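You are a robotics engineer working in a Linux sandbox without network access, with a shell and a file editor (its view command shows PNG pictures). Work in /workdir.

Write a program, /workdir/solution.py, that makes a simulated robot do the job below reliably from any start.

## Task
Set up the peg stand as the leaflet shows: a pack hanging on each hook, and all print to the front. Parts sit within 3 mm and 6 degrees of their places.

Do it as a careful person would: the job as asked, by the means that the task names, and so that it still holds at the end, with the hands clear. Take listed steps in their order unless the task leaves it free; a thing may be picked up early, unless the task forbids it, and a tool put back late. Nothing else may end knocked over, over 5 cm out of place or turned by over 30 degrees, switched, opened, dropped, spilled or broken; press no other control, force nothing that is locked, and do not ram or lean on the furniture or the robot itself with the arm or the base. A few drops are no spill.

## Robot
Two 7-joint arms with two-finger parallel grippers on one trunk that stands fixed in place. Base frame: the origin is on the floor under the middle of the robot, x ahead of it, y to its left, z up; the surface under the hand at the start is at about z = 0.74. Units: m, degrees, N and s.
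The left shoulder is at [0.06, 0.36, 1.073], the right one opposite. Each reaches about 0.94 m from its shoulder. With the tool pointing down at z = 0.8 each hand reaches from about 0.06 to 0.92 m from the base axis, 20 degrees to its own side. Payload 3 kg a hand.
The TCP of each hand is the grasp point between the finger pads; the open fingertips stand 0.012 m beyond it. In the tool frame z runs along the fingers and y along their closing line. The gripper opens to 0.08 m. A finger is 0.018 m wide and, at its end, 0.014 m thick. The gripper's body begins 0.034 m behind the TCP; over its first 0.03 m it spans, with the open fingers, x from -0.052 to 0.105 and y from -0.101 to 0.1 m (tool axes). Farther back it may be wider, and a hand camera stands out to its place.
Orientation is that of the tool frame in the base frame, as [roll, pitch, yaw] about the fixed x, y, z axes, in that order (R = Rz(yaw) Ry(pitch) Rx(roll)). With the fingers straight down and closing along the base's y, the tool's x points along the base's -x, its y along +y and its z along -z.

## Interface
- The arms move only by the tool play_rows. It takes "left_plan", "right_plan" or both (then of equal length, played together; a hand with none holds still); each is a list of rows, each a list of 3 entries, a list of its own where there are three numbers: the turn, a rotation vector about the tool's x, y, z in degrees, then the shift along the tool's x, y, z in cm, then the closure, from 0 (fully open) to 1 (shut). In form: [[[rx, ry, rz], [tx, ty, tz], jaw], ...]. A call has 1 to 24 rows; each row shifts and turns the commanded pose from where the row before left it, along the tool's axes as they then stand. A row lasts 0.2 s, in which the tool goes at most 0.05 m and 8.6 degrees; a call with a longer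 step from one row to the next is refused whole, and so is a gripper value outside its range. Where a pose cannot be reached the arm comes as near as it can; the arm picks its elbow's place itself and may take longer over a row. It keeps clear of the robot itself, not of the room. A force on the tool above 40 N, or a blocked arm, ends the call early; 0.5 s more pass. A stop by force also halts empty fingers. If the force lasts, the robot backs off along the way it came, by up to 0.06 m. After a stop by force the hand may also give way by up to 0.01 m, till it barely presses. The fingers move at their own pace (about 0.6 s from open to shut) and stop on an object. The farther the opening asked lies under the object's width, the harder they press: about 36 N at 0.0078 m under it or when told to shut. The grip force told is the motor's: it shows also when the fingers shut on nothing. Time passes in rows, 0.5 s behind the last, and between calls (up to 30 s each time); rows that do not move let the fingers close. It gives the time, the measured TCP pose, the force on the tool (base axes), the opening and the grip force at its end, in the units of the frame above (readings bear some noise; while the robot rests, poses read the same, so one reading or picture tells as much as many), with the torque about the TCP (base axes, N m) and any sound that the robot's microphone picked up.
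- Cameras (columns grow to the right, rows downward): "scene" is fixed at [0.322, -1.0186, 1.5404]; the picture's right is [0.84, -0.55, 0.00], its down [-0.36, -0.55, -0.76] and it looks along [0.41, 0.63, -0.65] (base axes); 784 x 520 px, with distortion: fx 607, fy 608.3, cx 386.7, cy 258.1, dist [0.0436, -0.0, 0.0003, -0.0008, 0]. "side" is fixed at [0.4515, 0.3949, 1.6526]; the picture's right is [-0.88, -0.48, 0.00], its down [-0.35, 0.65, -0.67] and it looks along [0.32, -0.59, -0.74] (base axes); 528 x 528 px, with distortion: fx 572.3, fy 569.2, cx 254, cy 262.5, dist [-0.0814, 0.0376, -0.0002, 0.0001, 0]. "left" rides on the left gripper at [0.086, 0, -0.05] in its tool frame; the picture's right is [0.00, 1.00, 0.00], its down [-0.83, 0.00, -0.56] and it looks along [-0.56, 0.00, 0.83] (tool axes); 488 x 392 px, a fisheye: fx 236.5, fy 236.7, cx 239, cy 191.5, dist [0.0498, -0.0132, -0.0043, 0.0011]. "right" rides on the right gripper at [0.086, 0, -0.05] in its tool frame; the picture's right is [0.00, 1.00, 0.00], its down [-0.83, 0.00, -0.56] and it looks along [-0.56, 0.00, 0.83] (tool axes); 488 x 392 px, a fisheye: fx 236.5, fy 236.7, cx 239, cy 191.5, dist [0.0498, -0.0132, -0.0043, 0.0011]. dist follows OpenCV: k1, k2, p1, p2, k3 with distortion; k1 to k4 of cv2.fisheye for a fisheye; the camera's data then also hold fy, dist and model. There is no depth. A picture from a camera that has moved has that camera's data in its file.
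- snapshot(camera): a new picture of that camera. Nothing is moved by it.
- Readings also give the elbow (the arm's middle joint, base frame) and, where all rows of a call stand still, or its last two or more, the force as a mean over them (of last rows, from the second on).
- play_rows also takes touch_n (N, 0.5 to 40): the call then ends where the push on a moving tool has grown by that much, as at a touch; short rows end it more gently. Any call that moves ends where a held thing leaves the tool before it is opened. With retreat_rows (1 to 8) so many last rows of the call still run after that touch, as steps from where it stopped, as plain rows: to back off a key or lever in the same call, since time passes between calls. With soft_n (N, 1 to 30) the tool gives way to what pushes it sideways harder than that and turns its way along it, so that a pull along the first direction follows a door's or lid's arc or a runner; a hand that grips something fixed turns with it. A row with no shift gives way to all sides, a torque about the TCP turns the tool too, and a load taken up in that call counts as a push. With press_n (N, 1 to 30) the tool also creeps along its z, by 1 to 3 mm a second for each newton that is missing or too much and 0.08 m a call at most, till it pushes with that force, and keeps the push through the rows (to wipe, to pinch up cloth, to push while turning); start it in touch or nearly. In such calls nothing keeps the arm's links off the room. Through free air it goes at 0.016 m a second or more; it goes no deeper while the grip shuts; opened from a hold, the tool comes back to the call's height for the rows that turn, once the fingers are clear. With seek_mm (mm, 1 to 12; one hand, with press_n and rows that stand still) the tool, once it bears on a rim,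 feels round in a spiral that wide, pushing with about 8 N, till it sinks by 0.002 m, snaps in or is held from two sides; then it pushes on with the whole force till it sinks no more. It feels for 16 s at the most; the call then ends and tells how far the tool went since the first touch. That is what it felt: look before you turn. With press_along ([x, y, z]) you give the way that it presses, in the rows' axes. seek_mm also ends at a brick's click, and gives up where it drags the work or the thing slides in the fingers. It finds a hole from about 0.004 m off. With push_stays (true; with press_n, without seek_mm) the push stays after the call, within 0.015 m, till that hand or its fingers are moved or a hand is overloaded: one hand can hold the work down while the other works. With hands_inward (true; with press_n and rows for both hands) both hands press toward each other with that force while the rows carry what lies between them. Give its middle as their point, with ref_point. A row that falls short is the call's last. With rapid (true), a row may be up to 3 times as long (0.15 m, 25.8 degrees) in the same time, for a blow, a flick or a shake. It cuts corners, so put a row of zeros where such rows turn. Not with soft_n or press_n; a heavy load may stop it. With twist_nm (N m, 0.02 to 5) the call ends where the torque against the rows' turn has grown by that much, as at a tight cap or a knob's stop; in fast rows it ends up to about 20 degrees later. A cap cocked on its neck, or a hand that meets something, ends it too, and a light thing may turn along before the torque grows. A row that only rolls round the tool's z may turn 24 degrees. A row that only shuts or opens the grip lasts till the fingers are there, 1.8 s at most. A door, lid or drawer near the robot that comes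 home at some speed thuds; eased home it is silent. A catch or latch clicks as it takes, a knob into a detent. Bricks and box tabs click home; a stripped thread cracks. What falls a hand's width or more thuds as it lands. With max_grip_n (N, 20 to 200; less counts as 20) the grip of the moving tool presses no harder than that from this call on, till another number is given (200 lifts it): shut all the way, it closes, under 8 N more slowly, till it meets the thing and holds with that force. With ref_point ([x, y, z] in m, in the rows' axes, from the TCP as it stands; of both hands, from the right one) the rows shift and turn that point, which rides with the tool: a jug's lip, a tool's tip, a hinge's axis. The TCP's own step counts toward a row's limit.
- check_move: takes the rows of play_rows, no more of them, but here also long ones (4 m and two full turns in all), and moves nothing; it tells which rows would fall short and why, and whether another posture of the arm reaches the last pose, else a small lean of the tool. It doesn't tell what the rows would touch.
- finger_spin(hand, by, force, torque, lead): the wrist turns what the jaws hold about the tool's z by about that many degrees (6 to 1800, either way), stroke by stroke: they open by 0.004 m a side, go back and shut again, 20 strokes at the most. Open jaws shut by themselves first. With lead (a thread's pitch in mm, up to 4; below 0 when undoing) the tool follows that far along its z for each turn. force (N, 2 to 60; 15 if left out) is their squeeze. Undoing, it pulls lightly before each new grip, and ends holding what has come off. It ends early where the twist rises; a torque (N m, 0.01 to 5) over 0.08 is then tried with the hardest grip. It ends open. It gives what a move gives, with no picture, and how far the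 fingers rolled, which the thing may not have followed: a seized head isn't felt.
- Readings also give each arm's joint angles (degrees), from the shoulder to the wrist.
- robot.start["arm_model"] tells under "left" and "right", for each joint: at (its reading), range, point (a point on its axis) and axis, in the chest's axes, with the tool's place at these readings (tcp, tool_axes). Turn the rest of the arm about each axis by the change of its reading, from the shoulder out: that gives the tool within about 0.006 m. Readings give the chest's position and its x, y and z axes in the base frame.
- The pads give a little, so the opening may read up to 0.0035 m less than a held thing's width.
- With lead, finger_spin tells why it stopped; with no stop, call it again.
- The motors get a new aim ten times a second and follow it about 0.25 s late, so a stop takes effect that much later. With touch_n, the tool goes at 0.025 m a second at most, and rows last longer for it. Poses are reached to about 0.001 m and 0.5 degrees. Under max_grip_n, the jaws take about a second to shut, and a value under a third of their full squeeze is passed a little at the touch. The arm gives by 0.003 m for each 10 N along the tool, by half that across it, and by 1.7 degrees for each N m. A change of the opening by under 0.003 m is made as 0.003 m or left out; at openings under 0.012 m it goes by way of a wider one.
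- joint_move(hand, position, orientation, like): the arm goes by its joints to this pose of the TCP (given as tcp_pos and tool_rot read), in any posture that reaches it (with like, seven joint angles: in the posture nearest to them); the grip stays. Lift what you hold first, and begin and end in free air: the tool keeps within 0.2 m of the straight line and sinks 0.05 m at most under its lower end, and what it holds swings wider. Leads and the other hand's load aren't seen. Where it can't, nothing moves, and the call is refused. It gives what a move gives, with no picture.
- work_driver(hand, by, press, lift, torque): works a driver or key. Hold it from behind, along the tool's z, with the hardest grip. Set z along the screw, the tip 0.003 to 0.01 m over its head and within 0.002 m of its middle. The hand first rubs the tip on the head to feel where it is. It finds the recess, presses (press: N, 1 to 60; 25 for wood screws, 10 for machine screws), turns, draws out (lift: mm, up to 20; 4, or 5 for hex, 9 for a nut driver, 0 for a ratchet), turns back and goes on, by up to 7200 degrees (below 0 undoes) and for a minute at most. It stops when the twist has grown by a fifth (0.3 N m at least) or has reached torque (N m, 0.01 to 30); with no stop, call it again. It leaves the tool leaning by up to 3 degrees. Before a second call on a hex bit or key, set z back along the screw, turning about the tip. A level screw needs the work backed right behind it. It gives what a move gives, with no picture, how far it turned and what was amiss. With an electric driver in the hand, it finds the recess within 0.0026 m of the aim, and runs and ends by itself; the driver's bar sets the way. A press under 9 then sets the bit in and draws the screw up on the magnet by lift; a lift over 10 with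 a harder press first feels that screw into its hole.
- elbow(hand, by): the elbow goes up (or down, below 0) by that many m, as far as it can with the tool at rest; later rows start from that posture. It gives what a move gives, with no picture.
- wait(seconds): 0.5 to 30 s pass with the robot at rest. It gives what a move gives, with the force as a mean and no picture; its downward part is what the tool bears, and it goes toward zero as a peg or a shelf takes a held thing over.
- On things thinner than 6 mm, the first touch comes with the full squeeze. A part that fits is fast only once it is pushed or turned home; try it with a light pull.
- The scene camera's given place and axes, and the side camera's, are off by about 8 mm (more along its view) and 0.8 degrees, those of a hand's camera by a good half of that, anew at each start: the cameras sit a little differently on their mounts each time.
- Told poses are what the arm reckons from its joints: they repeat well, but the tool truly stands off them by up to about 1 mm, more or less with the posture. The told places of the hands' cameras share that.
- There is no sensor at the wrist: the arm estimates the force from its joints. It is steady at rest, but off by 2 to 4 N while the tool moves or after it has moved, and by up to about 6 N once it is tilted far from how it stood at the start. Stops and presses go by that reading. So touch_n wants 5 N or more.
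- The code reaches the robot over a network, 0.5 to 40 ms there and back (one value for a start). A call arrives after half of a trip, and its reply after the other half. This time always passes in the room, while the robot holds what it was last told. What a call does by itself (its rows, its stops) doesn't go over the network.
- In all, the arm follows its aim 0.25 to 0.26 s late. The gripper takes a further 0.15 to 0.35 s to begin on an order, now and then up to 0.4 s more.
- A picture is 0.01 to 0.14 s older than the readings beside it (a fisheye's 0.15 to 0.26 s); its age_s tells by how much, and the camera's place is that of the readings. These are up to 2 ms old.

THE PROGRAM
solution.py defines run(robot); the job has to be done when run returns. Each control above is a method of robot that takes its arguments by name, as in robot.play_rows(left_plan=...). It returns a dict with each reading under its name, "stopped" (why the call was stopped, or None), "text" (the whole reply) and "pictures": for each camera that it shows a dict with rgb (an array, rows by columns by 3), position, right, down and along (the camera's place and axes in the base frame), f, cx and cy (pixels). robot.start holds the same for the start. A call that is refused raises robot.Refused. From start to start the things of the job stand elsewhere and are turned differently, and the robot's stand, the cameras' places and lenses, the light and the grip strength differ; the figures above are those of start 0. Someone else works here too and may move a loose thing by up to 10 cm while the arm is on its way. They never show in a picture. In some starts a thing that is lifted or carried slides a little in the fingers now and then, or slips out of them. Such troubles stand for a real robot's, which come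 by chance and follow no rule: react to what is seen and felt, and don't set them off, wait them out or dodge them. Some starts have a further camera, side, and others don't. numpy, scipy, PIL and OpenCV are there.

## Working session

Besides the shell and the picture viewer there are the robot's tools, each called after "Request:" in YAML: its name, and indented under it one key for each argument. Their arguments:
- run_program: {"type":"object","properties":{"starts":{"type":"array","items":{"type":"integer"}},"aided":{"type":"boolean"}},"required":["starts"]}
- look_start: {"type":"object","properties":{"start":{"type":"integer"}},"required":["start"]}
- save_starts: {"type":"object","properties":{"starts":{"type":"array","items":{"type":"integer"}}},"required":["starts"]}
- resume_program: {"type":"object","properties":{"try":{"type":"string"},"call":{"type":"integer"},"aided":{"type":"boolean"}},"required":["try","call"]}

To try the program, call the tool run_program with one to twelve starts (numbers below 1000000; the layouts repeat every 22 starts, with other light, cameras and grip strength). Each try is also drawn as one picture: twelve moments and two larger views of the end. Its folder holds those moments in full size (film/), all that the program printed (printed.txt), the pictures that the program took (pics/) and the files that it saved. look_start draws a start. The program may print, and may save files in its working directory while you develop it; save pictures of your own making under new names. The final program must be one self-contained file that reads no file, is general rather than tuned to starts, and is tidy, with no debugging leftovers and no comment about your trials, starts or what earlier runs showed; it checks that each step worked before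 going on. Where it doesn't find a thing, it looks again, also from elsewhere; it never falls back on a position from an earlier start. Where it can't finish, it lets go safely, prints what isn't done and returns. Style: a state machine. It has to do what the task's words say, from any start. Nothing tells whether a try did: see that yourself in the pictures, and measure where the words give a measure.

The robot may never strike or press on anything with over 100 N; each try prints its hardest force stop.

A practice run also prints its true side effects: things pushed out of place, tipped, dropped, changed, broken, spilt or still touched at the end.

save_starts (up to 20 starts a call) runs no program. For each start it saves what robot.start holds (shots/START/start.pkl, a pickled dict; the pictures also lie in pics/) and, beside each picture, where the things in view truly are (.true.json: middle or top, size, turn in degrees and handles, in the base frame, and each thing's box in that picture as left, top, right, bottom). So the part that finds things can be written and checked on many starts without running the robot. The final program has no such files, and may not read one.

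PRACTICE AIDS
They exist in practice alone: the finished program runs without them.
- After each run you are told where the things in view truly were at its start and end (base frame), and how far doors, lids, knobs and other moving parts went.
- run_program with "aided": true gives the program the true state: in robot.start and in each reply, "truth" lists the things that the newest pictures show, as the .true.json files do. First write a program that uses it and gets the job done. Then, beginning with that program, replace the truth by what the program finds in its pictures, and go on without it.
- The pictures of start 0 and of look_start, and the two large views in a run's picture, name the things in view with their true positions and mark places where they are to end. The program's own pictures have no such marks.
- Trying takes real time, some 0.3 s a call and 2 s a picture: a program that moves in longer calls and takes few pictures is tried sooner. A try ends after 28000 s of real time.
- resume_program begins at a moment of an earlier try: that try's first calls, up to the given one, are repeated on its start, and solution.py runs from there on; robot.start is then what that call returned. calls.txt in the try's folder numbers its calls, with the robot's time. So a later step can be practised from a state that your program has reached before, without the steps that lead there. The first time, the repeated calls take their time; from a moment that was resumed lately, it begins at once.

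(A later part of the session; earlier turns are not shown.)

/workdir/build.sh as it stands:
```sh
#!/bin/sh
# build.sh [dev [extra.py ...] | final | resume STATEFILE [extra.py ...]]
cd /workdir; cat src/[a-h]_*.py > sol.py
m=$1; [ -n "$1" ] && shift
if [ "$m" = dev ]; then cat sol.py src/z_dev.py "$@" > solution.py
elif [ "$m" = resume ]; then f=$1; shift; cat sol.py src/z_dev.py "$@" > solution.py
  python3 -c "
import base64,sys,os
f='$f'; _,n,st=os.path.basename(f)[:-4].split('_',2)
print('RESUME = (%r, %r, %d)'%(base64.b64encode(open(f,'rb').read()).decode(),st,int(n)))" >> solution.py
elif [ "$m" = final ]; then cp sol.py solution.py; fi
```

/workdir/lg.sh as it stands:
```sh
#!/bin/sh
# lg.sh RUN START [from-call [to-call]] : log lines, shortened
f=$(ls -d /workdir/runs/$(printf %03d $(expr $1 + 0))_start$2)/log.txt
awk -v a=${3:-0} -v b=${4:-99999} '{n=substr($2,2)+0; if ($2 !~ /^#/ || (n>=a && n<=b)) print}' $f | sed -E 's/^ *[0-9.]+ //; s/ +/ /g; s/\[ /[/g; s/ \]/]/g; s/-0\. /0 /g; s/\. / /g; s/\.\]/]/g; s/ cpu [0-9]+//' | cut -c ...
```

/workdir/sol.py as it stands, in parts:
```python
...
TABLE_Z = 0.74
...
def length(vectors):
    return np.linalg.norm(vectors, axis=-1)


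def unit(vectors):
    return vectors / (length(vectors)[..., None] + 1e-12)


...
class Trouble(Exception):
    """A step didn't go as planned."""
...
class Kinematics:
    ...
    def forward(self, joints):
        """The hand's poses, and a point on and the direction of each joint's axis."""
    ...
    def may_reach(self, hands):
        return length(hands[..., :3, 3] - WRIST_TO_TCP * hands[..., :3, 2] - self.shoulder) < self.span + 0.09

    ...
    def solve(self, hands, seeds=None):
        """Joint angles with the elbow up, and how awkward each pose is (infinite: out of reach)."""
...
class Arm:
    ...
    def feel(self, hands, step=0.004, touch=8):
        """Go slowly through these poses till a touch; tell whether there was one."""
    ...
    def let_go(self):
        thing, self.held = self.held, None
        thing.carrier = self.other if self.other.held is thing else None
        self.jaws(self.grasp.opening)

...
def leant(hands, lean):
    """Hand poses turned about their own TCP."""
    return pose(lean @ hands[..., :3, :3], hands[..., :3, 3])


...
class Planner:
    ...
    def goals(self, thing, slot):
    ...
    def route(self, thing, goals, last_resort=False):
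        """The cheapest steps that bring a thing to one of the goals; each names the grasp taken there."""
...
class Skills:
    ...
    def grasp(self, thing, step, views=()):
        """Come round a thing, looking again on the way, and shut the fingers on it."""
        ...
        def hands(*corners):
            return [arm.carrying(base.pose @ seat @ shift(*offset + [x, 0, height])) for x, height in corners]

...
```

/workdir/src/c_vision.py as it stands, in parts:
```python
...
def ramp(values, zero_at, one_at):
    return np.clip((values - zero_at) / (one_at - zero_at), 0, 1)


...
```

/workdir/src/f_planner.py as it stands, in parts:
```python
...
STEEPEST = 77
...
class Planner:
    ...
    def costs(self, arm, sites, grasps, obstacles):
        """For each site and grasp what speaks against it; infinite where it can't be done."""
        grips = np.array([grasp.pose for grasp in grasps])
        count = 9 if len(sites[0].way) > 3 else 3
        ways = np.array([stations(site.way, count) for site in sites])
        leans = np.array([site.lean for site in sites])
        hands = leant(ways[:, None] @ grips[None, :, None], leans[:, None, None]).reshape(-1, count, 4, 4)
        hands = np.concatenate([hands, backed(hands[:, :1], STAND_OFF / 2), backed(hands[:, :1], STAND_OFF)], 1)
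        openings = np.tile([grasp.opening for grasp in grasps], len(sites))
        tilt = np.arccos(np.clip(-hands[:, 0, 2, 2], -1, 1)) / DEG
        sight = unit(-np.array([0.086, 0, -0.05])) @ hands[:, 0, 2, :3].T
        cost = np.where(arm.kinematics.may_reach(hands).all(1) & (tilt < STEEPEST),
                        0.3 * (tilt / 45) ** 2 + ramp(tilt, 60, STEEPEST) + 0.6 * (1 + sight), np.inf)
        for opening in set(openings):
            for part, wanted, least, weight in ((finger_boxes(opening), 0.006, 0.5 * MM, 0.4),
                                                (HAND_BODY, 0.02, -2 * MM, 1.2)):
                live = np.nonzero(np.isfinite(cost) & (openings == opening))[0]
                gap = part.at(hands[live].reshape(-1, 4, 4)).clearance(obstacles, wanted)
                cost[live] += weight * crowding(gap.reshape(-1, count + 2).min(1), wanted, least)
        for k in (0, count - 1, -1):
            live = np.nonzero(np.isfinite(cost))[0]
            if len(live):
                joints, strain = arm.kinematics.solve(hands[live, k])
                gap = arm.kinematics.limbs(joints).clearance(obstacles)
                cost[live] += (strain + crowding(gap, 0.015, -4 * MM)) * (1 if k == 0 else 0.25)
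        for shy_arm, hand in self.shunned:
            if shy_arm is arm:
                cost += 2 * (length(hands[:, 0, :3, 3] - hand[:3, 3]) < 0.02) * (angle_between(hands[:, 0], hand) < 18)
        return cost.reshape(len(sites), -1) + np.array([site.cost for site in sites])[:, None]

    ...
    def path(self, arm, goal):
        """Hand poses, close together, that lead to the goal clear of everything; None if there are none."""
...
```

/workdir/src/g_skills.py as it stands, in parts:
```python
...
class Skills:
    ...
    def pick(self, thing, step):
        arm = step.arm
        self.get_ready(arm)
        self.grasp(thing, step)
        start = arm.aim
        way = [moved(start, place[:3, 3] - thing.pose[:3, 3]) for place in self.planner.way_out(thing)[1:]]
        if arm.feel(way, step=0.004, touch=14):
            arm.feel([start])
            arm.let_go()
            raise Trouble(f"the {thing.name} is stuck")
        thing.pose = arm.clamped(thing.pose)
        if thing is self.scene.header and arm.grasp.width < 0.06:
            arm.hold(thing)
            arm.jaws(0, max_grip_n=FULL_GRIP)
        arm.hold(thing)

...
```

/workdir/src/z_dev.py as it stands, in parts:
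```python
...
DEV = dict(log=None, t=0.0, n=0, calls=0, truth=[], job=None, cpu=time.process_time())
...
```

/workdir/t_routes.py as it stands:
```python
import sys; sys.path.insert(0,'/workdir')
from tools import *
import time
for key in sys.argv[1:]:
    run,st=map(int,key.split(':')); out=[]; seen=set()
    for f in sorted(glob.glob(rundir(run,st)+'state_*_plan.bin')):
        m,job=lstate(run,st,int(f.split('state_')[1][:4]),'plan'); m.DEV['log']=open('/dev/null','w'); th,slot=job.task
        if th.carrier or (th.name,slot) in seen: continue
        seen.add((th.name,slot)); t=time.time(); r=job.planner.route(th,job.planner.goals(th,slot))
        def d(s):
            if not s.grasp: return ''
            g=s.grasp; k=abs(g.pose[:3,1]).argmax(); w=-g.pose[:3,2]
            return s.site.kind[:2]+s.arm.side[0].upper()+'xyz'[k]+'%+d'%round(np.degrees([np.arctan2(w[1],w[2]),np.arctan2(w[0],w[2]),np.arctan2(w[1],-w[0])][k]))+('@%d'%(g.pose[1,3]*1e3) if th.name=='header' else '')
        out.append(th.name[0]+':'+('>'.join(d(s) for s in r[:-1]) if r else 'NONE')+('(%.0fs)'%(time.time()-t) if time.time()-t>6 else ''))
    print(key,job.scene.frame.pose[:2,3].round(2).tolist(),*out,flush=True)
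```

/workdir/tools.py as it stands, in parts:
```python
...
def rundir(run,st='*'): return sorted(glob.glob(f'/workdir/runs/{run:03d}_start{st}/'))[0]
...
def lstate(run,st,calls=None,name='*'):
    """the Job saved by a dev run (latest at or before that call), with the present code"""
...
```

View /workdir/tmp/a.png

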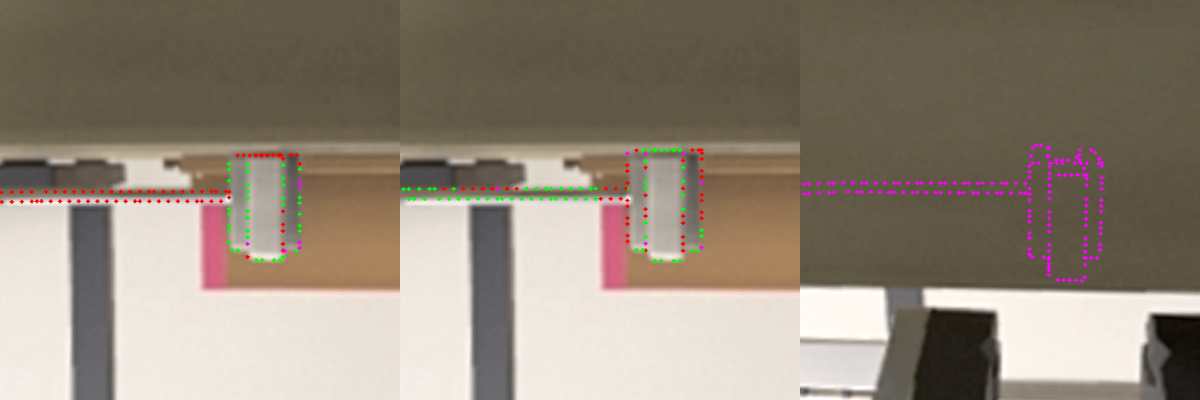

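```bash
cd /workdir && cat > tmp/e.py <<'EOF'
import sys; sys.path.insert(0,'/workdir'); from ed import *
sub('f_planner.py', '''        sight = unit(-np.array([0.086, 0, -0.05])) @ hands[:, 0, 2, :3].T
        cost = np.where(arm.kinematics.may_reach(hands).all(1) & (tilt < STEEPEST),
                        0.3 * (tilt / 45) ** 2 + ramp(tilt, 60, STEEPEST) + 0.6 * (1 + sight), np.inf)
''', '''        eye_height = (hands[:, 0] @ arm.camera.told_mount)[:, 2, 3]
        poor_sight = 6 * (0.1 + hands[:, 0, 2, 3] - eye_height) + 4 * ramp(eye_height - TABLE_Z, 0.022, 0.005)
        cost = np.where(arm.kinematics.may_reach(hands).all(1) & (tilt < STEEPEST),
                        0.3 * (tilt / 45) ** 2 + ramp(tilt, 60, STEEPEST) + poor_sight, np.inf)
''')
EOF
python tmp/e.py; grep -n "told_mount" src/c_vision.py | head -4; grep -n "the header is stuck\|get hold of the header" runs/050_start178/log.txt | cut -c1-60; W=165 ./lg.sh 050 178 | awk '/PLAN \(.header/{f=1} f' | grep -v "CHOOSE\|PLAN\|measure\|RECOVER" | head -44
```

```text
62:        self.told_mount = inverse(hand) @ pose(turn(turn_vector(axes)), picture["position"])
66:        self.usable = (self.rays[..., 2] > math.cos(60 * DEG)) & ((self.rays @ self.told_mount[2, :3]) > 0.26)
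67:        self.wood = self._wood(picture["rgb"], hand @ self.told_mount)
71:        return self.told_mount @ small_pose(self.mount_error)
331: 887.3 #567 TROUBLE the header is stuck
344: 936.3 #595 TROUBLE the fingers didn't get hold of the h
359: 989.4 #624 TROUBLE the header is stuck
#546 route origin lean15 right x[0 -50 64] from[0 -37 93] cam[0 9 4] | posts lean0 right 
#546 PICK ('header', None) mem 265
#554 follow header [143] True [1.94] moved [0.2 -1.1 0.4 0 0.2 0.1] ERR [0.9 -0.5 0] yaw 0.0 tilt 0.0/0
#558 follow header [144, 143] True [1.96] moved [-0.1 -0.2 0 0 0.1 -0] ERR [0.8 -0.7 0] yaw 0.0 tilt 0.1/0
#562 follow header [145, 144, 143] True [1.92] moved [0 0.1 0.1 0 0 -0] ERR [0.9 -0.6 0.1] yaw 0.0 tilt 0.1/0
#564 jaws right 0 {'max_grip_n': 20} -> 0.0077 F [-10.8 -2.5 3.1]
#565 feel right True left [-6.5 5.9 -11.2 -0.1 2 0.3] F [-6.7 -2 4.4]
#566 feel right False left [-1.7 0.9 1.7 -0.2 0.6 0] F [-12.3 0 7.3]
#567 TROUBLE the header is stuck
#577 follow header [146, 147] True [1.6, 1.8] moved [-2.7 1.2 -2.6 0 0.1 -0.5] ERR [1.2 1.1 -1.1] yaw -0.3 tilt 0.2/4
#577 route origin lean15 right x[0 0 66] from[0 -53 85] cam[0 8 5] | posts lean0 right 
#577 PICK ('header', None) mem 265
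#584 follow header [148] True [1.83] moved [-0.4 1.4 0.4 -0.3 -0.3 0.6] ERR [1.5 3.1 -1.3] yaw -0.3 tilt 3.5/4
#588 follow header [149, 148] True [1.79] moved [0 -0.3 0 0.3 0.1 0.2] ERR [1.5 2.6 -1.3] yaw -0.2 tilt 3.4/4
#592 follow header [150, 149, 148] True [1.74] moved [-0.1 -0.3 0.2 0.1 0.1 0] ERR [1.4 2.3 -1.1] yaw -0.2 tilt 3.3/4
#594 jaws right 0 {'max_grip_n': 20} -> 0.0088 F [-8.4 0.4 3.1]
#595 TROUBLE the fingers didn't get hold of the header
#604 follow header [151, 152] True [1.6, 1.82] moved [-0.5 -1.8 1.2 0.5 -0.6 0.1] ERR [0.6 0.1 0.1] yaw -0.0 tilt 3.8/4
#604 route origin lean15 right x[0 -25 64] from[0 -37 93] cam[0 9 4] | posts lean0 right 
#604 PICK ('header', None) mem 265
#611 follow header [153] True [1.79] moved [0 -0.4 0.3 0.1 0.3 0.1] ERR [0.8 -0.3 0.3] yaw 0.0 tilt 3.6/4
#615 follow header [154, 153] True [1.77] moved [-0.3 0 0.7 0.3 0.1 0.1] ERR [0.6 -0.5 1] yaw 0.1 tilt 3.5/4
#619 follow header [155, 154, 153] True [1.75] moved [0.1 -0.1 -0.3 -0.1 0.1 -0] ERR [0.7 -0.5 0.7] yaw 0.1 tilt 3.5/4
#621 jaws right 0 {'max_grip_n': 20} -> 0.008 F [-3.7 -0.9 -0.5]
#622 feel right True left [-1.5 -0.2 -42.2 0.1 1.6 -0.3] F [2.8 2 -0.2]
#623 feel right False left [-1.6 -0.2 -0.2 0 -0.1 0.3] F [-7.9 -0.3 0.5]
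#624 TROUBLE the header is stuck
#635 follow header [156, 157] True [1.99] moved [-0.3 0.5 -1.2 -0.4 4.2 -0.7] ERR [1.2 0.1 -0.1] yaw -0.1 tilt 0.1/0
#635 route origin lean13 right x[0 -70 64] from[0 -21 98] cam[0 10 2] | posts lean0 right 
#635 PICK ('header', None) mem 265
#643 follow header [158] True [1.93] moved [0.2 -0.6 0.3 0 0.2 0] ERR [1.6 -0.5 -0] yaw -0.0 tilt 0.1/0
#647 follow header [159, 158] True [1.89] moved [0 -0.2 0 0 0 -0] ERR [1.6 -0.6 0] yaw -0.1 tilt 0.1/0
#651 follow header [160, 159, 158] True [1.8] moved [-0.1 0.2 0.1 -0.1 0.1 -0] ERR [1.6 -0.4 0.1] yaw -0.1 tilt 0.1/0
#653 jaws right 0 {'max_grip_n': 20} -> 0.0073 F [-7.3 1.1 0.5]
#655 jaws right 0 {'max_grip_n': 200} -> 0.0038 F [-2.9 -0.1 -0.6]
#655 route posts lean0 right 
#655 PUT ('header', None) mem 265
#657 LOST header (0.6627 -0.3013 0.9230)[-0.1 0.1 -0.1]
#657 TROUBLE the header slipped out of the fingers
#657 SEARCH ('header', None) mem 265
#666 find header [161, 162, 163] [2.06, 2.06, 2.06] (0.6579 -0.2955 0.7428)[171.2 -89.8 -171.5] ERR [-0.1 0.6 0.7] yaw -171.5 tilt 90.2/90
#666 route origin lean0 left z[11 105 35] from[100 0 0] cam[0 10 0] | hand-over (0.6300 0.0547 0.8353)[0 -45 90] right x[0 0 64] from[0 -37 93] cam[0 9 4] | posts le
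#666 PICK ('header', None) mem 265
#672 follow header [164] True [2.04] moved [0.4 -1.2 -0.6 -0.1 0.3 -0] ERR [0.3 -0.6 0.3] yaw 29.0 tilt 89.9/90
```

```bash
cd /workdir && grep -l "header is stuck" runs/0[2-9]*/printed.txt; grep -h "route origin lean[1-9][0-9]* [a-z]* x" runs/04[1-9]*/log.txt runs/05*/log.txt | sed -E 's/.*route origin (lean[0-9]+ [a-z]+).*(posts|hand-over).*/\1/' | sort | uniq -c; for f in runs/04[1-9]*/log.txt runs/05*/log.txt; do awk -v f=$f '/route origin lean[1-9][0-9]* right x/{s=$6} s&&/jaws right 0 ..max_grip_n.: 20\}/{print substr(f,6,12),s,$0; s=""}' $f; done | sed -E "s/ +/ /g; s/[0-9.]+ #[0-9]+ jaws right 0 \{'max_grip_n': 20\} ->//" | cut -c1-80 | column -c 200; python - <<'EOF'
import sys; sys.path.insert(0,'/workdir')
from tools import *
for st,n in ((178,546),(176,9999)):
    m,job=lstate(50,st,n,'plan'); m.DEV['log']=open('/dev/null','w')
    if job.task.thing.carrier: m,job=lstate(50,st,int(sorted(glob.glob(rundir(50,st)+'state_*_plan.bin'))[-2].split('state_')[1][:4]),'plan')
    th,slot=job.task; p=job.planner; s=p.route(th,p.goals(th,slot))[0]; k=s.arm.kinematics
    H=np.array([m.leant(w@s.grasp.pose,s.site.lean) for w in s.site.way]); j,c=k.solve(H); pts=k.forward(j)[1]
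    print(st,s.arm.side,k.shoulder.round(3).tolist(),'spare',((k.span-m.length(pts[:,5]-k.shoulder))*1e3).round(1),np.degrees(j).round())
EOF
```

```text
runs/050_start178/printed.txt
      1  287.4 #196    route origin lean9 left x[  0 -17  42] from[   0 -100    0] cam[ 0  0 10] | table (0.6350 0.3412 0.7626)[-90.   0.   0.] left x[  0 -16  65] from[  0 -91  42] cam[0 4 9] | table (0.6350 0.3900 0.7400)[ 0.  0. 30.] left y[-5  0 82] from[-26   0  97] cam[10  0  3] | prong lean0 left 
      1  601.6 #376    route origin lean9 right x[  0 -16  65] from[  0 -91  42] cam[0 4 9] | table (0.6250 -0.4300 0.7400)[  0.   0. 180.] right y[-5  0 82] from[-26   0  97] cam[10  0  3] | prong lean0 right 
      3 lean13 left
      1 lean13 right
      3 lean15 left
     10 lean15 right
178 right [0.06, -0.36, 1.073] spare [11.7 16.8] [[20. 72.  2. 48. 20. 40. 94.]
 [20. 67.  2. 52. 20. 41. 95.]]
176 right [0.06, -0.36, 1.073] spare [12.1 17.2] [[20. 72.  2. 48. 20. 40. 94.]
 [20. 67.  2. 52. 20. 41. 95.]]bash: column: command not found
```

```bash
cd /workdir && cat > tmp/e.py <<'EOF'
import sys; sys.path.insert(0,'/workdir'); from ed import *
sub('g_skills.py', '''        if arm.feel(way, step=0.004, touch=14):
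            arm.feel([start])
            arm.let_go()
            raise Trouble(f"the {thing.name} is stuck")
''', '''        for hand in way:
            if all(arm.feel([hand], step=0.004, touch=14) for _ in range(2)):
                arm.feel([start])
                arm.let_go()
                raise Trouble(f"the {thing.name} is stuck")
''')
EOF
python tmp/e.py; ./build.sh; timeout 400 python t_routes.py 50:174 50:176 50:183 2>&1 | tail; sed -n 1,150p src/c_vision.py
```

```text
50:174 [0.8, -0.15] h:orRx-10 h:orRx-30 h:orRx-40 r:orRy-15 b:orRy-15 y:orRy-15 h:orLx+32@50>haRx-22@-70
50:176 [0.8, -0.3] h:orRx+20 h:orRx+10 h:orRx-30 r:orRy-15 b:orRy-15 y:orRy-15 h:orRx-22@-50
50:183 [0.8, -0.25] h:orRx+20 h:orRx-30 h:orRx-30 r:orRy-15 b:orRy-15 y:orRy-15 h:orLx+22@126>haRx-32@0


# ---------------------------------------------------------------- pictures

def ramp(values, zero_at, one_at):
    return np.clip((values - zero_at) / (one_at - zero_at), 0, 1)


def colour_share(colour, a, b, light):
    """How much pixels look like a colour, from red-green, blue-green and log brightness.

    All three are taken relative to the table's wood, which removes the camera's own cast.
    """
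    if colour == "wood":
        return ramp(np.hypot(a, b), 0.04, 0.02) * ramp(light, -1.1, -0.8)
    if colour == "red":
        return ramp(a, 0.10, 0.18) * ramp(b - 0.27 * a, 0.045, 0.015) * ramp(b, -0.05, -0.02)
    if colour == "blue":
        return ramp(b, 0.13, 0.19) * ramp(a, -0.01, -0.04)
    if colour == "yellow":
        return ramp(b, -0.08, -0.16) * ramp(a + 0.6 * b, 0.03, 0)
    if colour == "pink":
        return ramp(a, 0.07, 0.14) * ramp(b - 0.27 * a, 0.015, 0.045)
    if colour == "pale":
        return ramp(a, 0.005, 0.03) * ramp(a, 0.19, 0.12) * ramp(b - 0.27 * a, 0.015, 0.04)
    if colour == "title":
        return np.maximum(colour_share("pink", a, b, light), 0.8 * ramp(b - 0.27 * a, 0.02, 0.04) * ramp(a, 0, 0.03))
    if colour == "brown":
        return ramp(a, 0.02, 0.045) * ramp(a, 0.17, 0.13) * ramp(b, 0, -0.02) * ramp(b, -0.14, -0.1)
    grey = ramp(a, 0.03, 0.005) * ramp(b, 0.02, 0.04) * ramp(b, 0.17, 0.13)
    level = light - 8 * (b - 0.08)
    if colour == "dark":
        return np.maximum(grey * ramp(level, -0.35, -0.55), ramp(light, -1.0, -1.3))
    shaded, lit = grey * ramp(level, -0.7, -0.45), grey * ramp(level, -0.3, -0.05)
    if colour == "label":
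        return shaded
    if colour == "paper":
        return np.maximum(lit, 0.6 * (1 - colour_share("wood", a, b, light)))
    return np.maximum(lit, 0.75 * shaded)


WHITES = {"white", "label"}


def widened(depth):
    return cv2.dilate(np.isfinite(depth).astype(np.uint8), np.ones((5, 5))) > 0


def small_pose(step):
    return pose(turn(step[3:]), step[:3])


class Camera:
    """A hand camera: its fisheye lens, its wood colour, and what is known of its mount."""

    def __init__(self, picture, hand):
        self.focal = np.array([picture["f"], picture["fy"]])
        self.centre = np.array([picture["cx"], picture["cy"]])
        self.bend = np.array(picture["dist"], float)
        self.size = picture["rgb"].shape[1::-1]
        axes = np.array([picture["right"], picture["down"], picture["along"]]).T
        self.told_mount = inverse(hand) @ pose(turn(turn_vector(axes)), picture["position"])
        self.mount_error = np.zeros(6)
        self.mount_information = np.diag(np.array([4 * MM, 4 * MM, 7 * MM] + [0.6 * DEG] * 3) ** -2)
        self.rays = self._rays()
        self.usable = (self.rays[..., 2] > math.cos(60 * DEG)) & ((self.rays @ self.told_mount[2, :3]) > 0.26)
        self.wood = self._wood(picture["rgb"], hand @ self.told_mount)

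    @property
    def mount(self):
        return self.told_mount @ small_pose(self.mount_error)

    def _stretch(self, angle):
        square = angle * angle
        k = [float(value) for value in self.bend]
        return 1 + square * (k[0] + square * (k[1] + square * (k[2] + square * k[3])))

    def _rays(self):
        flat = (np.dstack(np.meshgrid(*map(np.arange, self.size))) - self.centre) / self.focal
        angle = bent = length(flat)
        for _ in range(8):
            angle = bent / self._stretch(angle)
        return np.dstack([unit(flat) * np.sin(angle)[..., None], np.cos(angle)])

    def _wood(self, rgb, frame):
        """The commonest colour at table height ahead of the camera."""
        rays = self.rays @ frame[:3, :3].T
        ahead = rays[..., 0] / np.maximum(-rays[..., 2], 1e-6)
        pixels = cv2.blur(rgb, (5, 5))[self.usable & (ahead > 0.35) & (ahead < 1.5)].astype(float) + 1
        shares = pixels / pixels.sum(1, keepdims=True)
        guesses = shares[::len(shares) // 60]
        warm = guesses[:, 0] - guesses[:, 2] > 0.03
        near = [length(shares - guess) < 0.012 for guess in (guesses[warm] if warm.any() else guesses)]
        return np.median(pixels[max(near, key=np.sum)], axis=0)

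    def project(self, points):
        """Pixels of points in the camera's own axes."""
        off_axis = np.hypot(points[..., 0], points[..., 1]) + 1e-9
        angle = np.minimum(np.arctan2(off_axis, points[..., 2]), 1.5)
        scale = (angle * self._stretch(angle) / off_axis)[..., None]
        return points[..., :2] * scale * self.focal.astype(points.dtype) + self.centre.astype(points.dtype)

    def shows(self, points, width):
        """Which points, given in the hand's axes, are in the picture and not behind fingers that far apart."""
        eye = self.mount[:3, 3]
        clear = finger_boxes(width).entry(eye, points.reshape(-1, 3) - eye).reshape(points.shape[:-1]) > 1
        pixels = self.project(transform(inverse(self.mount), points.reshape(-1, 3))).reshape(*clear.shape, 2)
        inside = (abs(pixels - self.centre) < 0.45 * np.array(self.size)).all(-1)
        return clear & inside & self.usable[self.index(pixels)]

    def index(self, pixels):
        """Row and column of pixels; those outside fall on the border, which is never usable."""
        whole = (pixels + 0.5).astype(int)
        return np.clip(whole[..., 1], 0, self.size[1] - 1), np.clip(whole[..., 0], 0, self.size[0] - 1)


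class View:
    """One picture, with the pose of the hand that took it and boxes round the robot's parts in it."""

    def __init__(self, camera, rgb, hand, robot_parts):
        self.camera, self.hand = camera, hand
        self.error = np.zeros(6)
        self.image = cv2.GaussianBlur(rgb.astype(np.float32), (0, 0), 0.6)
        relative = cv2.GaussianBlur(self.image, (0, 0), 0.7) / camera.wood.astype(np.float32) + 0.02
        total = relative.sum(-1)
        red, green, blue = np.moveaxis(relative, -1, 0) / total
        self.features = red - green, blue - green, np.log(total / 3)
        self.robot_parts = robot_parts
        self.shares = {}

    @property
    def frame(self):
        return self.hand @ self.camera.mount @ small_pose(self.error)

    def project(self, points):
        return self.camera.project(transform(inverse(self.frame), points))

    def share(self, colour):
        if colour not in self.shares:
            self.shares[colour] = colour_share(colour, *self.features)
        return self.shares[colour]

    def depth(self, boxes):
        """For each pixel the distance to the nearest of the boxes."""
        rays = self.camera.rays[::2, ::2]
        result = np.full(rays.shape[:2], np.inf, np.float32)
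        for frame, half in zip(*boxes.at(inverse(self.frame))):
            distance, radius = length(frame[:3, 3]), length(half)
            cone = rays @ frame[:3, 3] > (math.sqrt(distance ** 2 - radius ** 2) if distance > radius else -1)
            hit = Boxes(frame[None], half[None]).entry(np.zeros(3), rays[cone])
```

```bash
cd /workdir && ./build.sh final && cp sol.py bak/final_g.py && awk 'length>120' solution.py; wc -l solution.py; python -m pyflakes solution.py 2>&1 | head; grep -nE "open\(|pickle|truth|DEV|start [0-9]|trial|debug" solution.py | head
```

```text
2490 solution.py
python3.13: No module named pyflakes
```

Request:
run_program:
  starts: [200,201,202,203,204,205,206,207,208,209,210,211]

```text
start 200: the program ran to its end; ended at 930 s after 581 calls; force stops 0; side effects: none; picture: runs/051_start200/film.png
truly, at the start (base frame, m): display hook middle [0.68, 0.065, 0.785], turned -90.0 degrees; pack of hair pins middle [0.65, -0.561, 0.793], turned 9.0 degrees; display hook middle [0.68, 0.0, 0.785], turned -90.0 degrees; pack of hair ties middle [0.565, -0.737, 0.793], turned -123.0 degrees; display hook middle [0.68, -0.065, 0.785], turned -90.0 degrees; pack of hair clips middle [0.654, -0.625, 0.793], turned -23.0 degrees; header board middle [0.845, 0.03, 0.781], turned -90.0 degrees; peg stand frame middle [0.76, -0.3, 0.848], turned -90.0 degrees
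truly, at the end (base frame, m): display hook middle [0.77, -0.216, 0.899], turned -90.0 degrees; pack of hair pins middle [0.764, -0.216, 0.839], turned -90.0 degrees; display hook middle [0.77, -0.3, 0.899], turned -90.0 degrees; pack of hair ties middle [0.765, -0.3, 0.839], turned -90.0 degrees; display hook middle [0.77, -0.385, 0.899], turned -90.0 degrees; pack of hair clips middle [0.765, -0.385, 0.839], turned -90.0 degrees; header board middle [0.8, -0.3, 0.975], turned -90.0 degrees
PUT: the blue pack slipped out of the fingers
PUT: the blue pack slipped out of the fingers
PUT: the blue pack slipped out of the fingers
PUT: the blue pack slipped out of the fingers
PUT: the right arm can't get to where it is needed
PUT: the blue pack slipped out of the fingers
The stand is set up.

start 201: the program ran to its end; ended at 1186 s after 781 calls; force stops 0; side effects: none; picture: runs/051_start201/film.png
truly, at the start (base frame, m): display hook middle [0.68, 0.115, 0.785], turned -90.0 degrees; pack of hair pins middle [0.646, -0.611, 0.793], turned 96.0 degrees; display hook middle [0.68, 0.05, 0.785], turned -90.0 degrees; pack of hair ties middle [0.71, -0.507, 0.793], turned -129.0 degrees; display hook middle [0.68, -0.015, 0.785], turned -90.0 degrees; pack of hair clips middle [0.587, -0.475, 0.793], turned -23.0 degrees; header board middle [0.845, 0.08, 0.781], turned -90.0 degrees; peg stand frame middle [0.76, -0.25, 0.848], turned -90.0 degrees
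truly, at the end (base frame, m): display hook middle [0.77, -0.25, 0.899], turned -90.0 degrees; pack of hair pins middle [0.765, -0.165, 0.839], turned -90.0 degrees; display hook middle [0.77, -0.165, 0.899], turned -90.0 degrees; pack of hair ties middle [0.764, -0.25, 0.839], turned -90.0 degrees; display hook middle [0.77, -0.334, 0.899], turned -90.0 degrees; pack of hair clips middle [0.764, -0.334, 0.839], turned -90.0 degrees; header board middle [0.8, -0.25, 0.975], turned -90.0 degrees
PUT: the hook slipped out of the fingers
PICK: the left arm can't get to where it is needed
PUT: the hook slipped out of the fingers
PUT: the yellow pack slipped out of the fingers
PUT: the yellow pack slipped out of the fingers
The stand is set up.

start 202: the program ran to its end; ended at 543 s after 355 calls; force stops 0; side effects: none; picture: runs/051_start202/film.png
truly, at the start (base frame, m): display hook middle [0.68, 0.065, 0.785], turned -90.0 degrees; pack of hair pins middle [0.669, -0.555, 0.793], turned 117.0 degrees; display hook middle [0.68, 0.0, 0.785], turned -90.0 degrees; pack of hair ties middle [0.807, -0.551, 0.793], turned 17.0 degrees; display hook middle [0.68, -0.065, 0.785], turned -90.0 degrees; pack of hair clips middle [0.637, -0.329, 0.793], turned -2.0 degrees; header board middle [0.845, 0.03, 0.781], turned -90.0 degrees; peg stand frame middle [0.76, -0.3, 0.848], turned -90.0 degrees
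truly, at the end (base frame, m): display hook middle [0.77, -0.215, 0.899], turned -90.0 degrees; pack of hair pins middle [0.763, -0.215, 0.839], turned -90.0 degrees; display hook middle [0.77, -0.3, 0.899], turned -90.0 degrees; pack of hair ties middle [0.764, -0.301, 0.839], turned -90.0 degrees; display hook middle [0.77, -0.385, 0.899], turned -90.0 degrees; pack of hair clips middle [0.764, -0.385, 0.839], turned -90.0 degrees; header board middle [0.799, -0.3, 0.975], turned -90.0 degrees
The stand is set up.

start 203: the program ran to its end; ended at 638 s after 453 calls; force stops 0; side effects: none; picture: runs/051_start203/film.png
truly, at the start (base frame, m): display hook middle [0.68, 0.115, 0.785], turned -90.0 degrees; pack of hair pins middle [0.731, -0.783, 0.793], turned -157.0 degrees; display hook middle [0.68, 0.05, 0.785], turned -90.0 degrees; pack of hair ties middle [0.6, -0.489, 0.793], turned -150.0 degrees; display hook middle [0.68, -0.015, 0.785], turned -90.0 degrees; pack of hair clips middle [0.77, -0.531, 0.793], turned 116.0 degrees; header board middle [0.845, 0.08, 0.781], turned -90.0 degrees; peg stand frame middle [0.76, -0.25, 0.848], turned -90.0 degrees
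truly, at the end (base frame, m): display hook middle [0.77, -0.165, 0.899], turned -90.0 degrees; pack of hair pins middle [0.764, -0.165, 0.839], turned -90.0 degrees; display hook middle [0.77, -0.25, 0.899], turned -90.0 degrees; pack of hair ties middle [0.765, -0.25, 0.839], turned -90.0 degrees; display hook middle [0.77, -0.334, 0.899], turned -90.0 degrees; pack of hair clips middle [0.764, -0.334, 0.839], turned -90.0 degrees; header board middle [0.8, -0.25, 0.975], turned -90.0 degrees
The stand is set up.

start 204: the program ran to its end; ended at 535 s after 375 calls; force stops 0; side effects: none; picture: runs/051_start204/film.png
truly, at the start (base frame, m): display hook middle [0.68, 0.115, 0.785], turned -90.0 degrees; pack of hair pins middle [0.787, -0.565, 0.793], turned -45.0 degrees; display hook middle [0.68, 0.05, 0.785], turned -90.0 degrees; pack of hair ties middle [0.773, -0.684, 0.793], turned -175.0 degrees; display hook middle [0.68, -0.015, 0.785], turned -90.0 degrees; pack of hair clips middle [0.611, -0.417, 0.793], turned -54.0 degrees; header board middle [0.845, 0.08, 0.781], turned -90.0 degrees; peg stand frame middle [0.76, -0.25, 0.848], turned -90.0 degrees
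truly, at the end (base frame, m): display hook middle [0.77, -0.165, 0.899], turned -90.0 degrees; pack of hair pins middle [0.764, -0.165, 0.839], turned -90.0 degrees; display hook middle [0.77, -0.249, 0.899], turned -90.0 degrees; pack of hair ties middle [0.765, -0.249, 0.839], turned -90.0 degrees; display hook middle [0.77, -0.335, 0.899], turned -90.0 degrees; pack of hair clips middle [0.767, -0.335, 0.839], turned -90.0 degrees; header board middle [0.8, -0.25, 0.975], turned -90.0 degrees
The stand is set up.

start 205: the program ran to its end; ended at 1010 s after 634 calls; force stops 0; side effects: none; picture: runs/051_start205/film.png
truly, at the start (base frame, m): display hook middle [0.68, 0.115, 0.785], turned -90.0 degrees; pack of hair pins middle [0.817, -0.567, 0.793], turned -58.0 degrees; display hook middle [0.68, 0.05, 0.785], turned -90.0 degrees; pack of hair ties middle [0.692, -0.638, 0.793], turned -70.0 degrees; display hook middle [0.68, -0.015, 0.785], turned -90.0 degrees; pack of hair clips middle [0.719, -0.525, 0.793], turned -113.0 degrees; header board middle [0.845, 0.08, 0.781], turned -90.0 degrees; peg stand frame middle [0.76, -0.25, 0.848], turned -90.0 degrees
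truly, at the end (base frame, m): display hook middle [0.77, -0.165, 0.899], turned -90.0 degrees; pack of hair pins middle [0.765, -0.165, 0.839], turned -90.0 degrees; display hook middle [0.77, -0.25, 0.899], turned -90.0 degrees; pack of hair ties middle [0.765, -0.25, 0.839], turned -90.0 degrees; display hook middle [0.77, -0.335, 0.899], turned -90.0 degrees; pack of hair clips middle [0.765, -0.335, 0.839], turned -90.0 degrees; header board middle [0.8, -0.25, 0.975], turned -90.0 degrees
PICK: the hook slipped out of the fingers
PUT: the red pack keeps moving in the hand
PUT: the yellow pack slipped out of the fingers
PICK: the yellow pack is not where it was
PUT: the yellow pack slipped out of the fingers
PUT: the yellow pack slipped out of the fingers
The stand is set up.

start 206: the program ran to its end; ended at 586 s after 404 calls; force stops 0; side effects: none; picture: runs/051_start206/film.png
truly, at the start (base frame, m): display hook middle [0.68, 0.215, 0.785], turned -90.0 degrees; pack of hair pins middle [0.804, -0.52, 0.793], turned -131.0 degrees; display hook middle [0.68, 0.15, 0.785], turned -90.0 degrees; pack of hair ties middle [0.616, -0.091, 0.793], turned -146.0 degrees; display hook middle [0.68, 0.085, 0.785], turned -90.0 degrees; pack of hair clips middle [0.881, -0.31, 0.793], turned 105.0 degrees; header board middle [0.845, 0.18, 0.781], turned -90.0 degrees; peg stand frame middle [0.76, -0.15, 0.848], turned -90.0 degrees
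truly, at the end (base frame, m): display hook middle [0.77, -0.066, 0.899], turned -90.0 degrees; pack of hair pins middle [0.765, -0.066, 0.839], turned -90.0 degrees; display hook middle [0.77, -0.15, 0.899], turned -90.0 degrees; pack of hair ties middle [0.765, -0.15, 0.839], turned -90.0 degrees; display hook middle [0.77, -0.236, 0.899], turned -90.0 degrees; pack of hair clips middle [0.765, -0.235, 0.839], turned -90.0 degrees; header board middle [0.8, -0.15, 0.975], turned -90.0 degrees
The stand is set up.

start 207: the program ran to its end; ended at 532 s after 369 calls; force stops 0; side effects: none; picture: runs/051_start207/film.png
truly, at the start (base frame, m): display hook middle [0.68, 0.115, 0.785], turned -90.0 degrees; pack of hair pins middle [0.726, -0.688, 0.793], turned 149.0 degrees; display hook middle [0.68, 0.05, 0.785], turned -90.0 degrees; pack of hair ties middle [0.726, -0.481, 0.793], turned 107.0 degrees; display hook middle [0.68, -0.015, 0.785], turned -90.0 degrees; pack of hair clips middle [0.651, -0.611, 0.793], turned -151.0 degrees; header board middle [0.845, 0.08, 0.781], turned -90.0 degrees; peg stand frame middle [0.76, -0.25, 0.848], turned -90.0 degrees
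truly, at the end (base frame, m): display hook middle [0.77, -0.165, 0.899], turned -90.0 degrees; pack of hair pins middle [0.765, -0.165, 0.839], turned -90.0 degrees; display hook middle [0.77, -0.25, 0.899], turned -90.0 degrees; pack of hair ties middle [0.765, -0.25, 0.839], turned -90.0 degrees; display hook middle [0.77, -0.335, 0.899], turned -90.0 degrees; pack of hair clips middle [0.765, -0.334, 0.839], turned -90.0 degrees; header board middle [0.8, -0.25, 0.975], turned -90.0 degrees
The stand is set up.

start 208: the program ran to its end; ended at 701 s after 496 calls; force stops 0; side effects: none; picture: runs/051_start208/film.png
truly, at the start (base frame, m): display hook middle [0.68, 0.115, 0.785], turned -90.0 degrees; pack of hair pins middle [0.632, -0.496, 0.793], turned -39.0 degrees; display hook middle [0.68, 0.05, 0.785], turned -90.0 degrees; pack of hair ties middle [0.564, -0.216, 0.793], turned 95.0 degrees; display hook middle [0.68, -0.015, 0.785], turned -90.0 degrees; pack of hair clips middle [0.579, -0.423, 0.793], turned -3.0 degrees; header board middle [0.845, 0.08, 0.781], turned -90.0 degrees; peg stand frame middle [0.76, -0.25, 0.848], turned -90.0 degrees
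truly, at the end (base frame, m): display hook middle [0.77, -0.165, 0.899], turned -90.0 degrees; pack of hair pins middle [0.764, -0.165, 0.839], turned -90.0 degrees; display hook middle [0.77, -0.25, 0.899], turned -90.0 degrees; pack of hair ties middle [0.764, -0.25, 0.839], turned -90.0 degrees; display hook middle [0.77, -0.335, 0.899], turned -90.0 degrees; pack of hair clips middle [0.765, -0.335, 0.839], turned -90.0 degrees; header board middle [0.8, -0.25, 0.975], turned -90.0 degrees
The stand is set up.

start 209: the program ran to its end; ended at 554 s after 373 calls; force stops 0; side effects: none; picture: runs/051_start209/film.png
truly, at the start (base frame, m): display hook middle [0.68, 0.115, 0.785], turned -90.0 degrees; pack of hair pins middle [0.736, -0.46, 0.793], turned 40.0 degrees; display hook middle [0.68, 0.05, 0.785], turned -90.0 degrees; pack of hair ties middle [0.716, -0.715, 0.793], turned -17.0 degrees; display hook middle [0.68, -0.015, 0.785], turned -90.0 degrees; pack of hair clips middle [0.81, -0.527, 0.793], turned -163.0 degrees; header board middle [0.845, 0.08, 0.781], turned -90.0 degrees; peg stand frame middle [0.76, -0.25, 0.848], turned -90.0 degrees
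truly, at the end (base frame, m): display hook middle [0.77, -0.164, 0.899], turned -90.0 degrees; pack of hair pins middle [0.765, -0.164, 0.839], turned -90.0 degrees; display hook middle [0.77, -0.25, 0.899], turned -90.0 degrees; pack of hair ties middle [0.765, -0.25, 0.839], turned -90.0 degrees; display hook middle [0.77, -0.335, 0.899], turned -90.0 degrees; pack of hair clips middle [0.765, -0.335, 0.839], turned -90.0 degrees; header board middle [0.8, -0.25, 0.975], turned -90.0 degrees
The stand is set up.

start 210: the program ran to its end; ended at 1478 s after 962 calls; force stops 0; side effects: none; picture: runs/051_start210/film.png
truly, at the start (base frame, m): display hook middle [0.73, 0.115, 0.785], turned -90.0 degrees; pack of hair pins middle [0.791, -0.532, 0.793], turned 144.0 degrees; display hook middle [0.73, 0.05, 0.785], turned -90.0 degrees; pack of hair ties middle [0.608, -0.57, 0.793], turned 163.0 degrees; display hook middle [0.73, -0.015, 0.785], turned -90.0 degrees; pack of hair clips middle [0.667, -0.464, 0.793], turned 28.0 degrees; header board middle [0.895, 0.08, 0.781], turned -90.0 degrees; peg stand frame middle [0.81, -0.25, 0.848], turned -90.0 degrees
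truly, at the end (base frame, m): display hook middle [0.82, -0.25, 0.899], turned -90.0 degrees; pack of hair pins middle [0.814, -0.165, 0.839], turned -90.0 degrees; display hook middle [0.82, -0.165, 0.899], turned -90.0 degrees; pack of hair ties middle [0.815, -0.25, 0.839], turned -90.0 degrees; display hook middle [0.82, -0.335, 0.899], turned -90.0 degrees; pack of hair clips middle [0.815, -0.335, 0.839], turned -90.0 degrees; header board middle [0.848, -0.25, 0.975], turned -90.0 degrees
PUT: the hook slipped out of the fingers
PICK: the hook slipped out of the fingers
PUT: the hook slipped out of the fingers
PUT: the hook slipped out of the fingers
PUT: the hook slipped out of the fingers
PUT: the hook slipped out of the fingers
PUT: the hook slipped out of the fingers
HAND_OVER: the header has slid in the fingers
The stand is set up.

start 211: the program ran to its end; ended at 560 s after 379 calls; force stops 0; side effects: none; picture: runs/051_start211/film.png
truly, at the start (base frame, m): display hook middle [0.68, 0.165, 0.785], turned -90.0 degrees; pack of hair pins middle [0.811, -0.478, 0.793], turned 90.0 degrees; display hook middle [0.68, 0.1, 0.785], turned -90.0 degrees; pack of hair ties middle [0.62, -0.14, 0.793], turned 62.0 degrees; display hook middle [0.68, 0.035, 0.785], turned -90.0 degrees; pack of hair clips middle [0.652, -0.55, 0.793], turned 1.0 degrees; header board middle [0.845, 0.13, 0.781], turned -90.0 degrees; peg stand frame middle [0.76, -0.2, 0.848], turned -90.0 degrees
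truly, at the end (base frame, m): display hook middle [0.77, -0.115, 0.899], turned -90.0 degrees; pack of hair pins middle [0.765, -0.115, 0.839], turned -90.0 degrees; display hook middle [0.77, -0.2, 0.899], turned -90.0 degrees; pack of hair ties middle [0.766, -0.2, 0.839], turned -90.0 degrees; display hook middle [0.77, -0.285, 0.899], turned -90.0 degrees; pack of hair clips middle [0.766, -0.285, 0.839], turned -90.0 degrees; header board middle [0.8, -0.2, 0.975], turned -90.0 degrees
The stand is set up.
```

View /workdir/runs/051_start210/film.png

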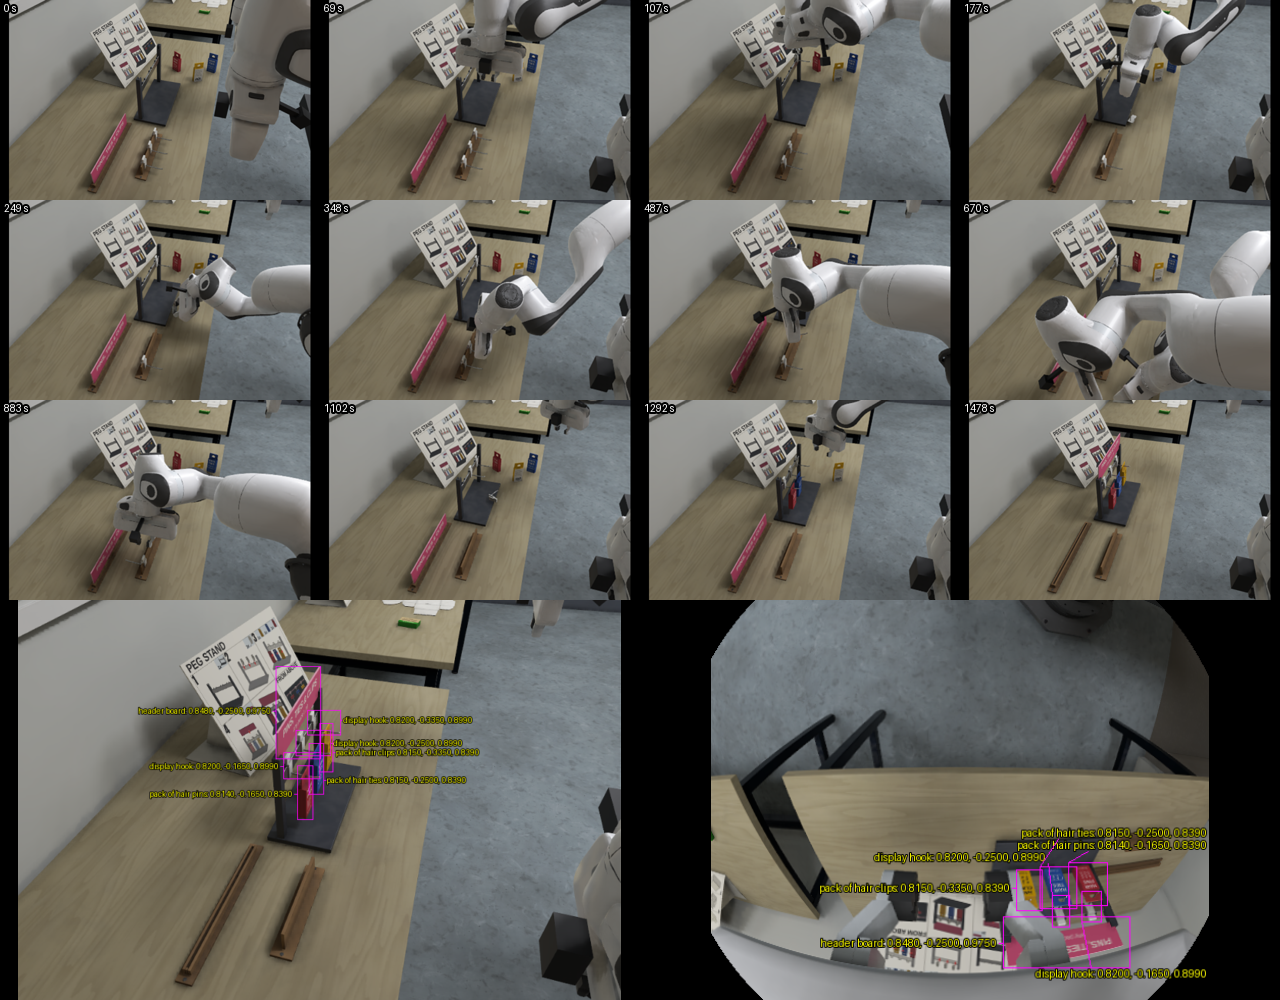

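```bash
cd /workdir && cmp solution.py bak/final_g.py && echo unchanged
```

```text
unchanged
```

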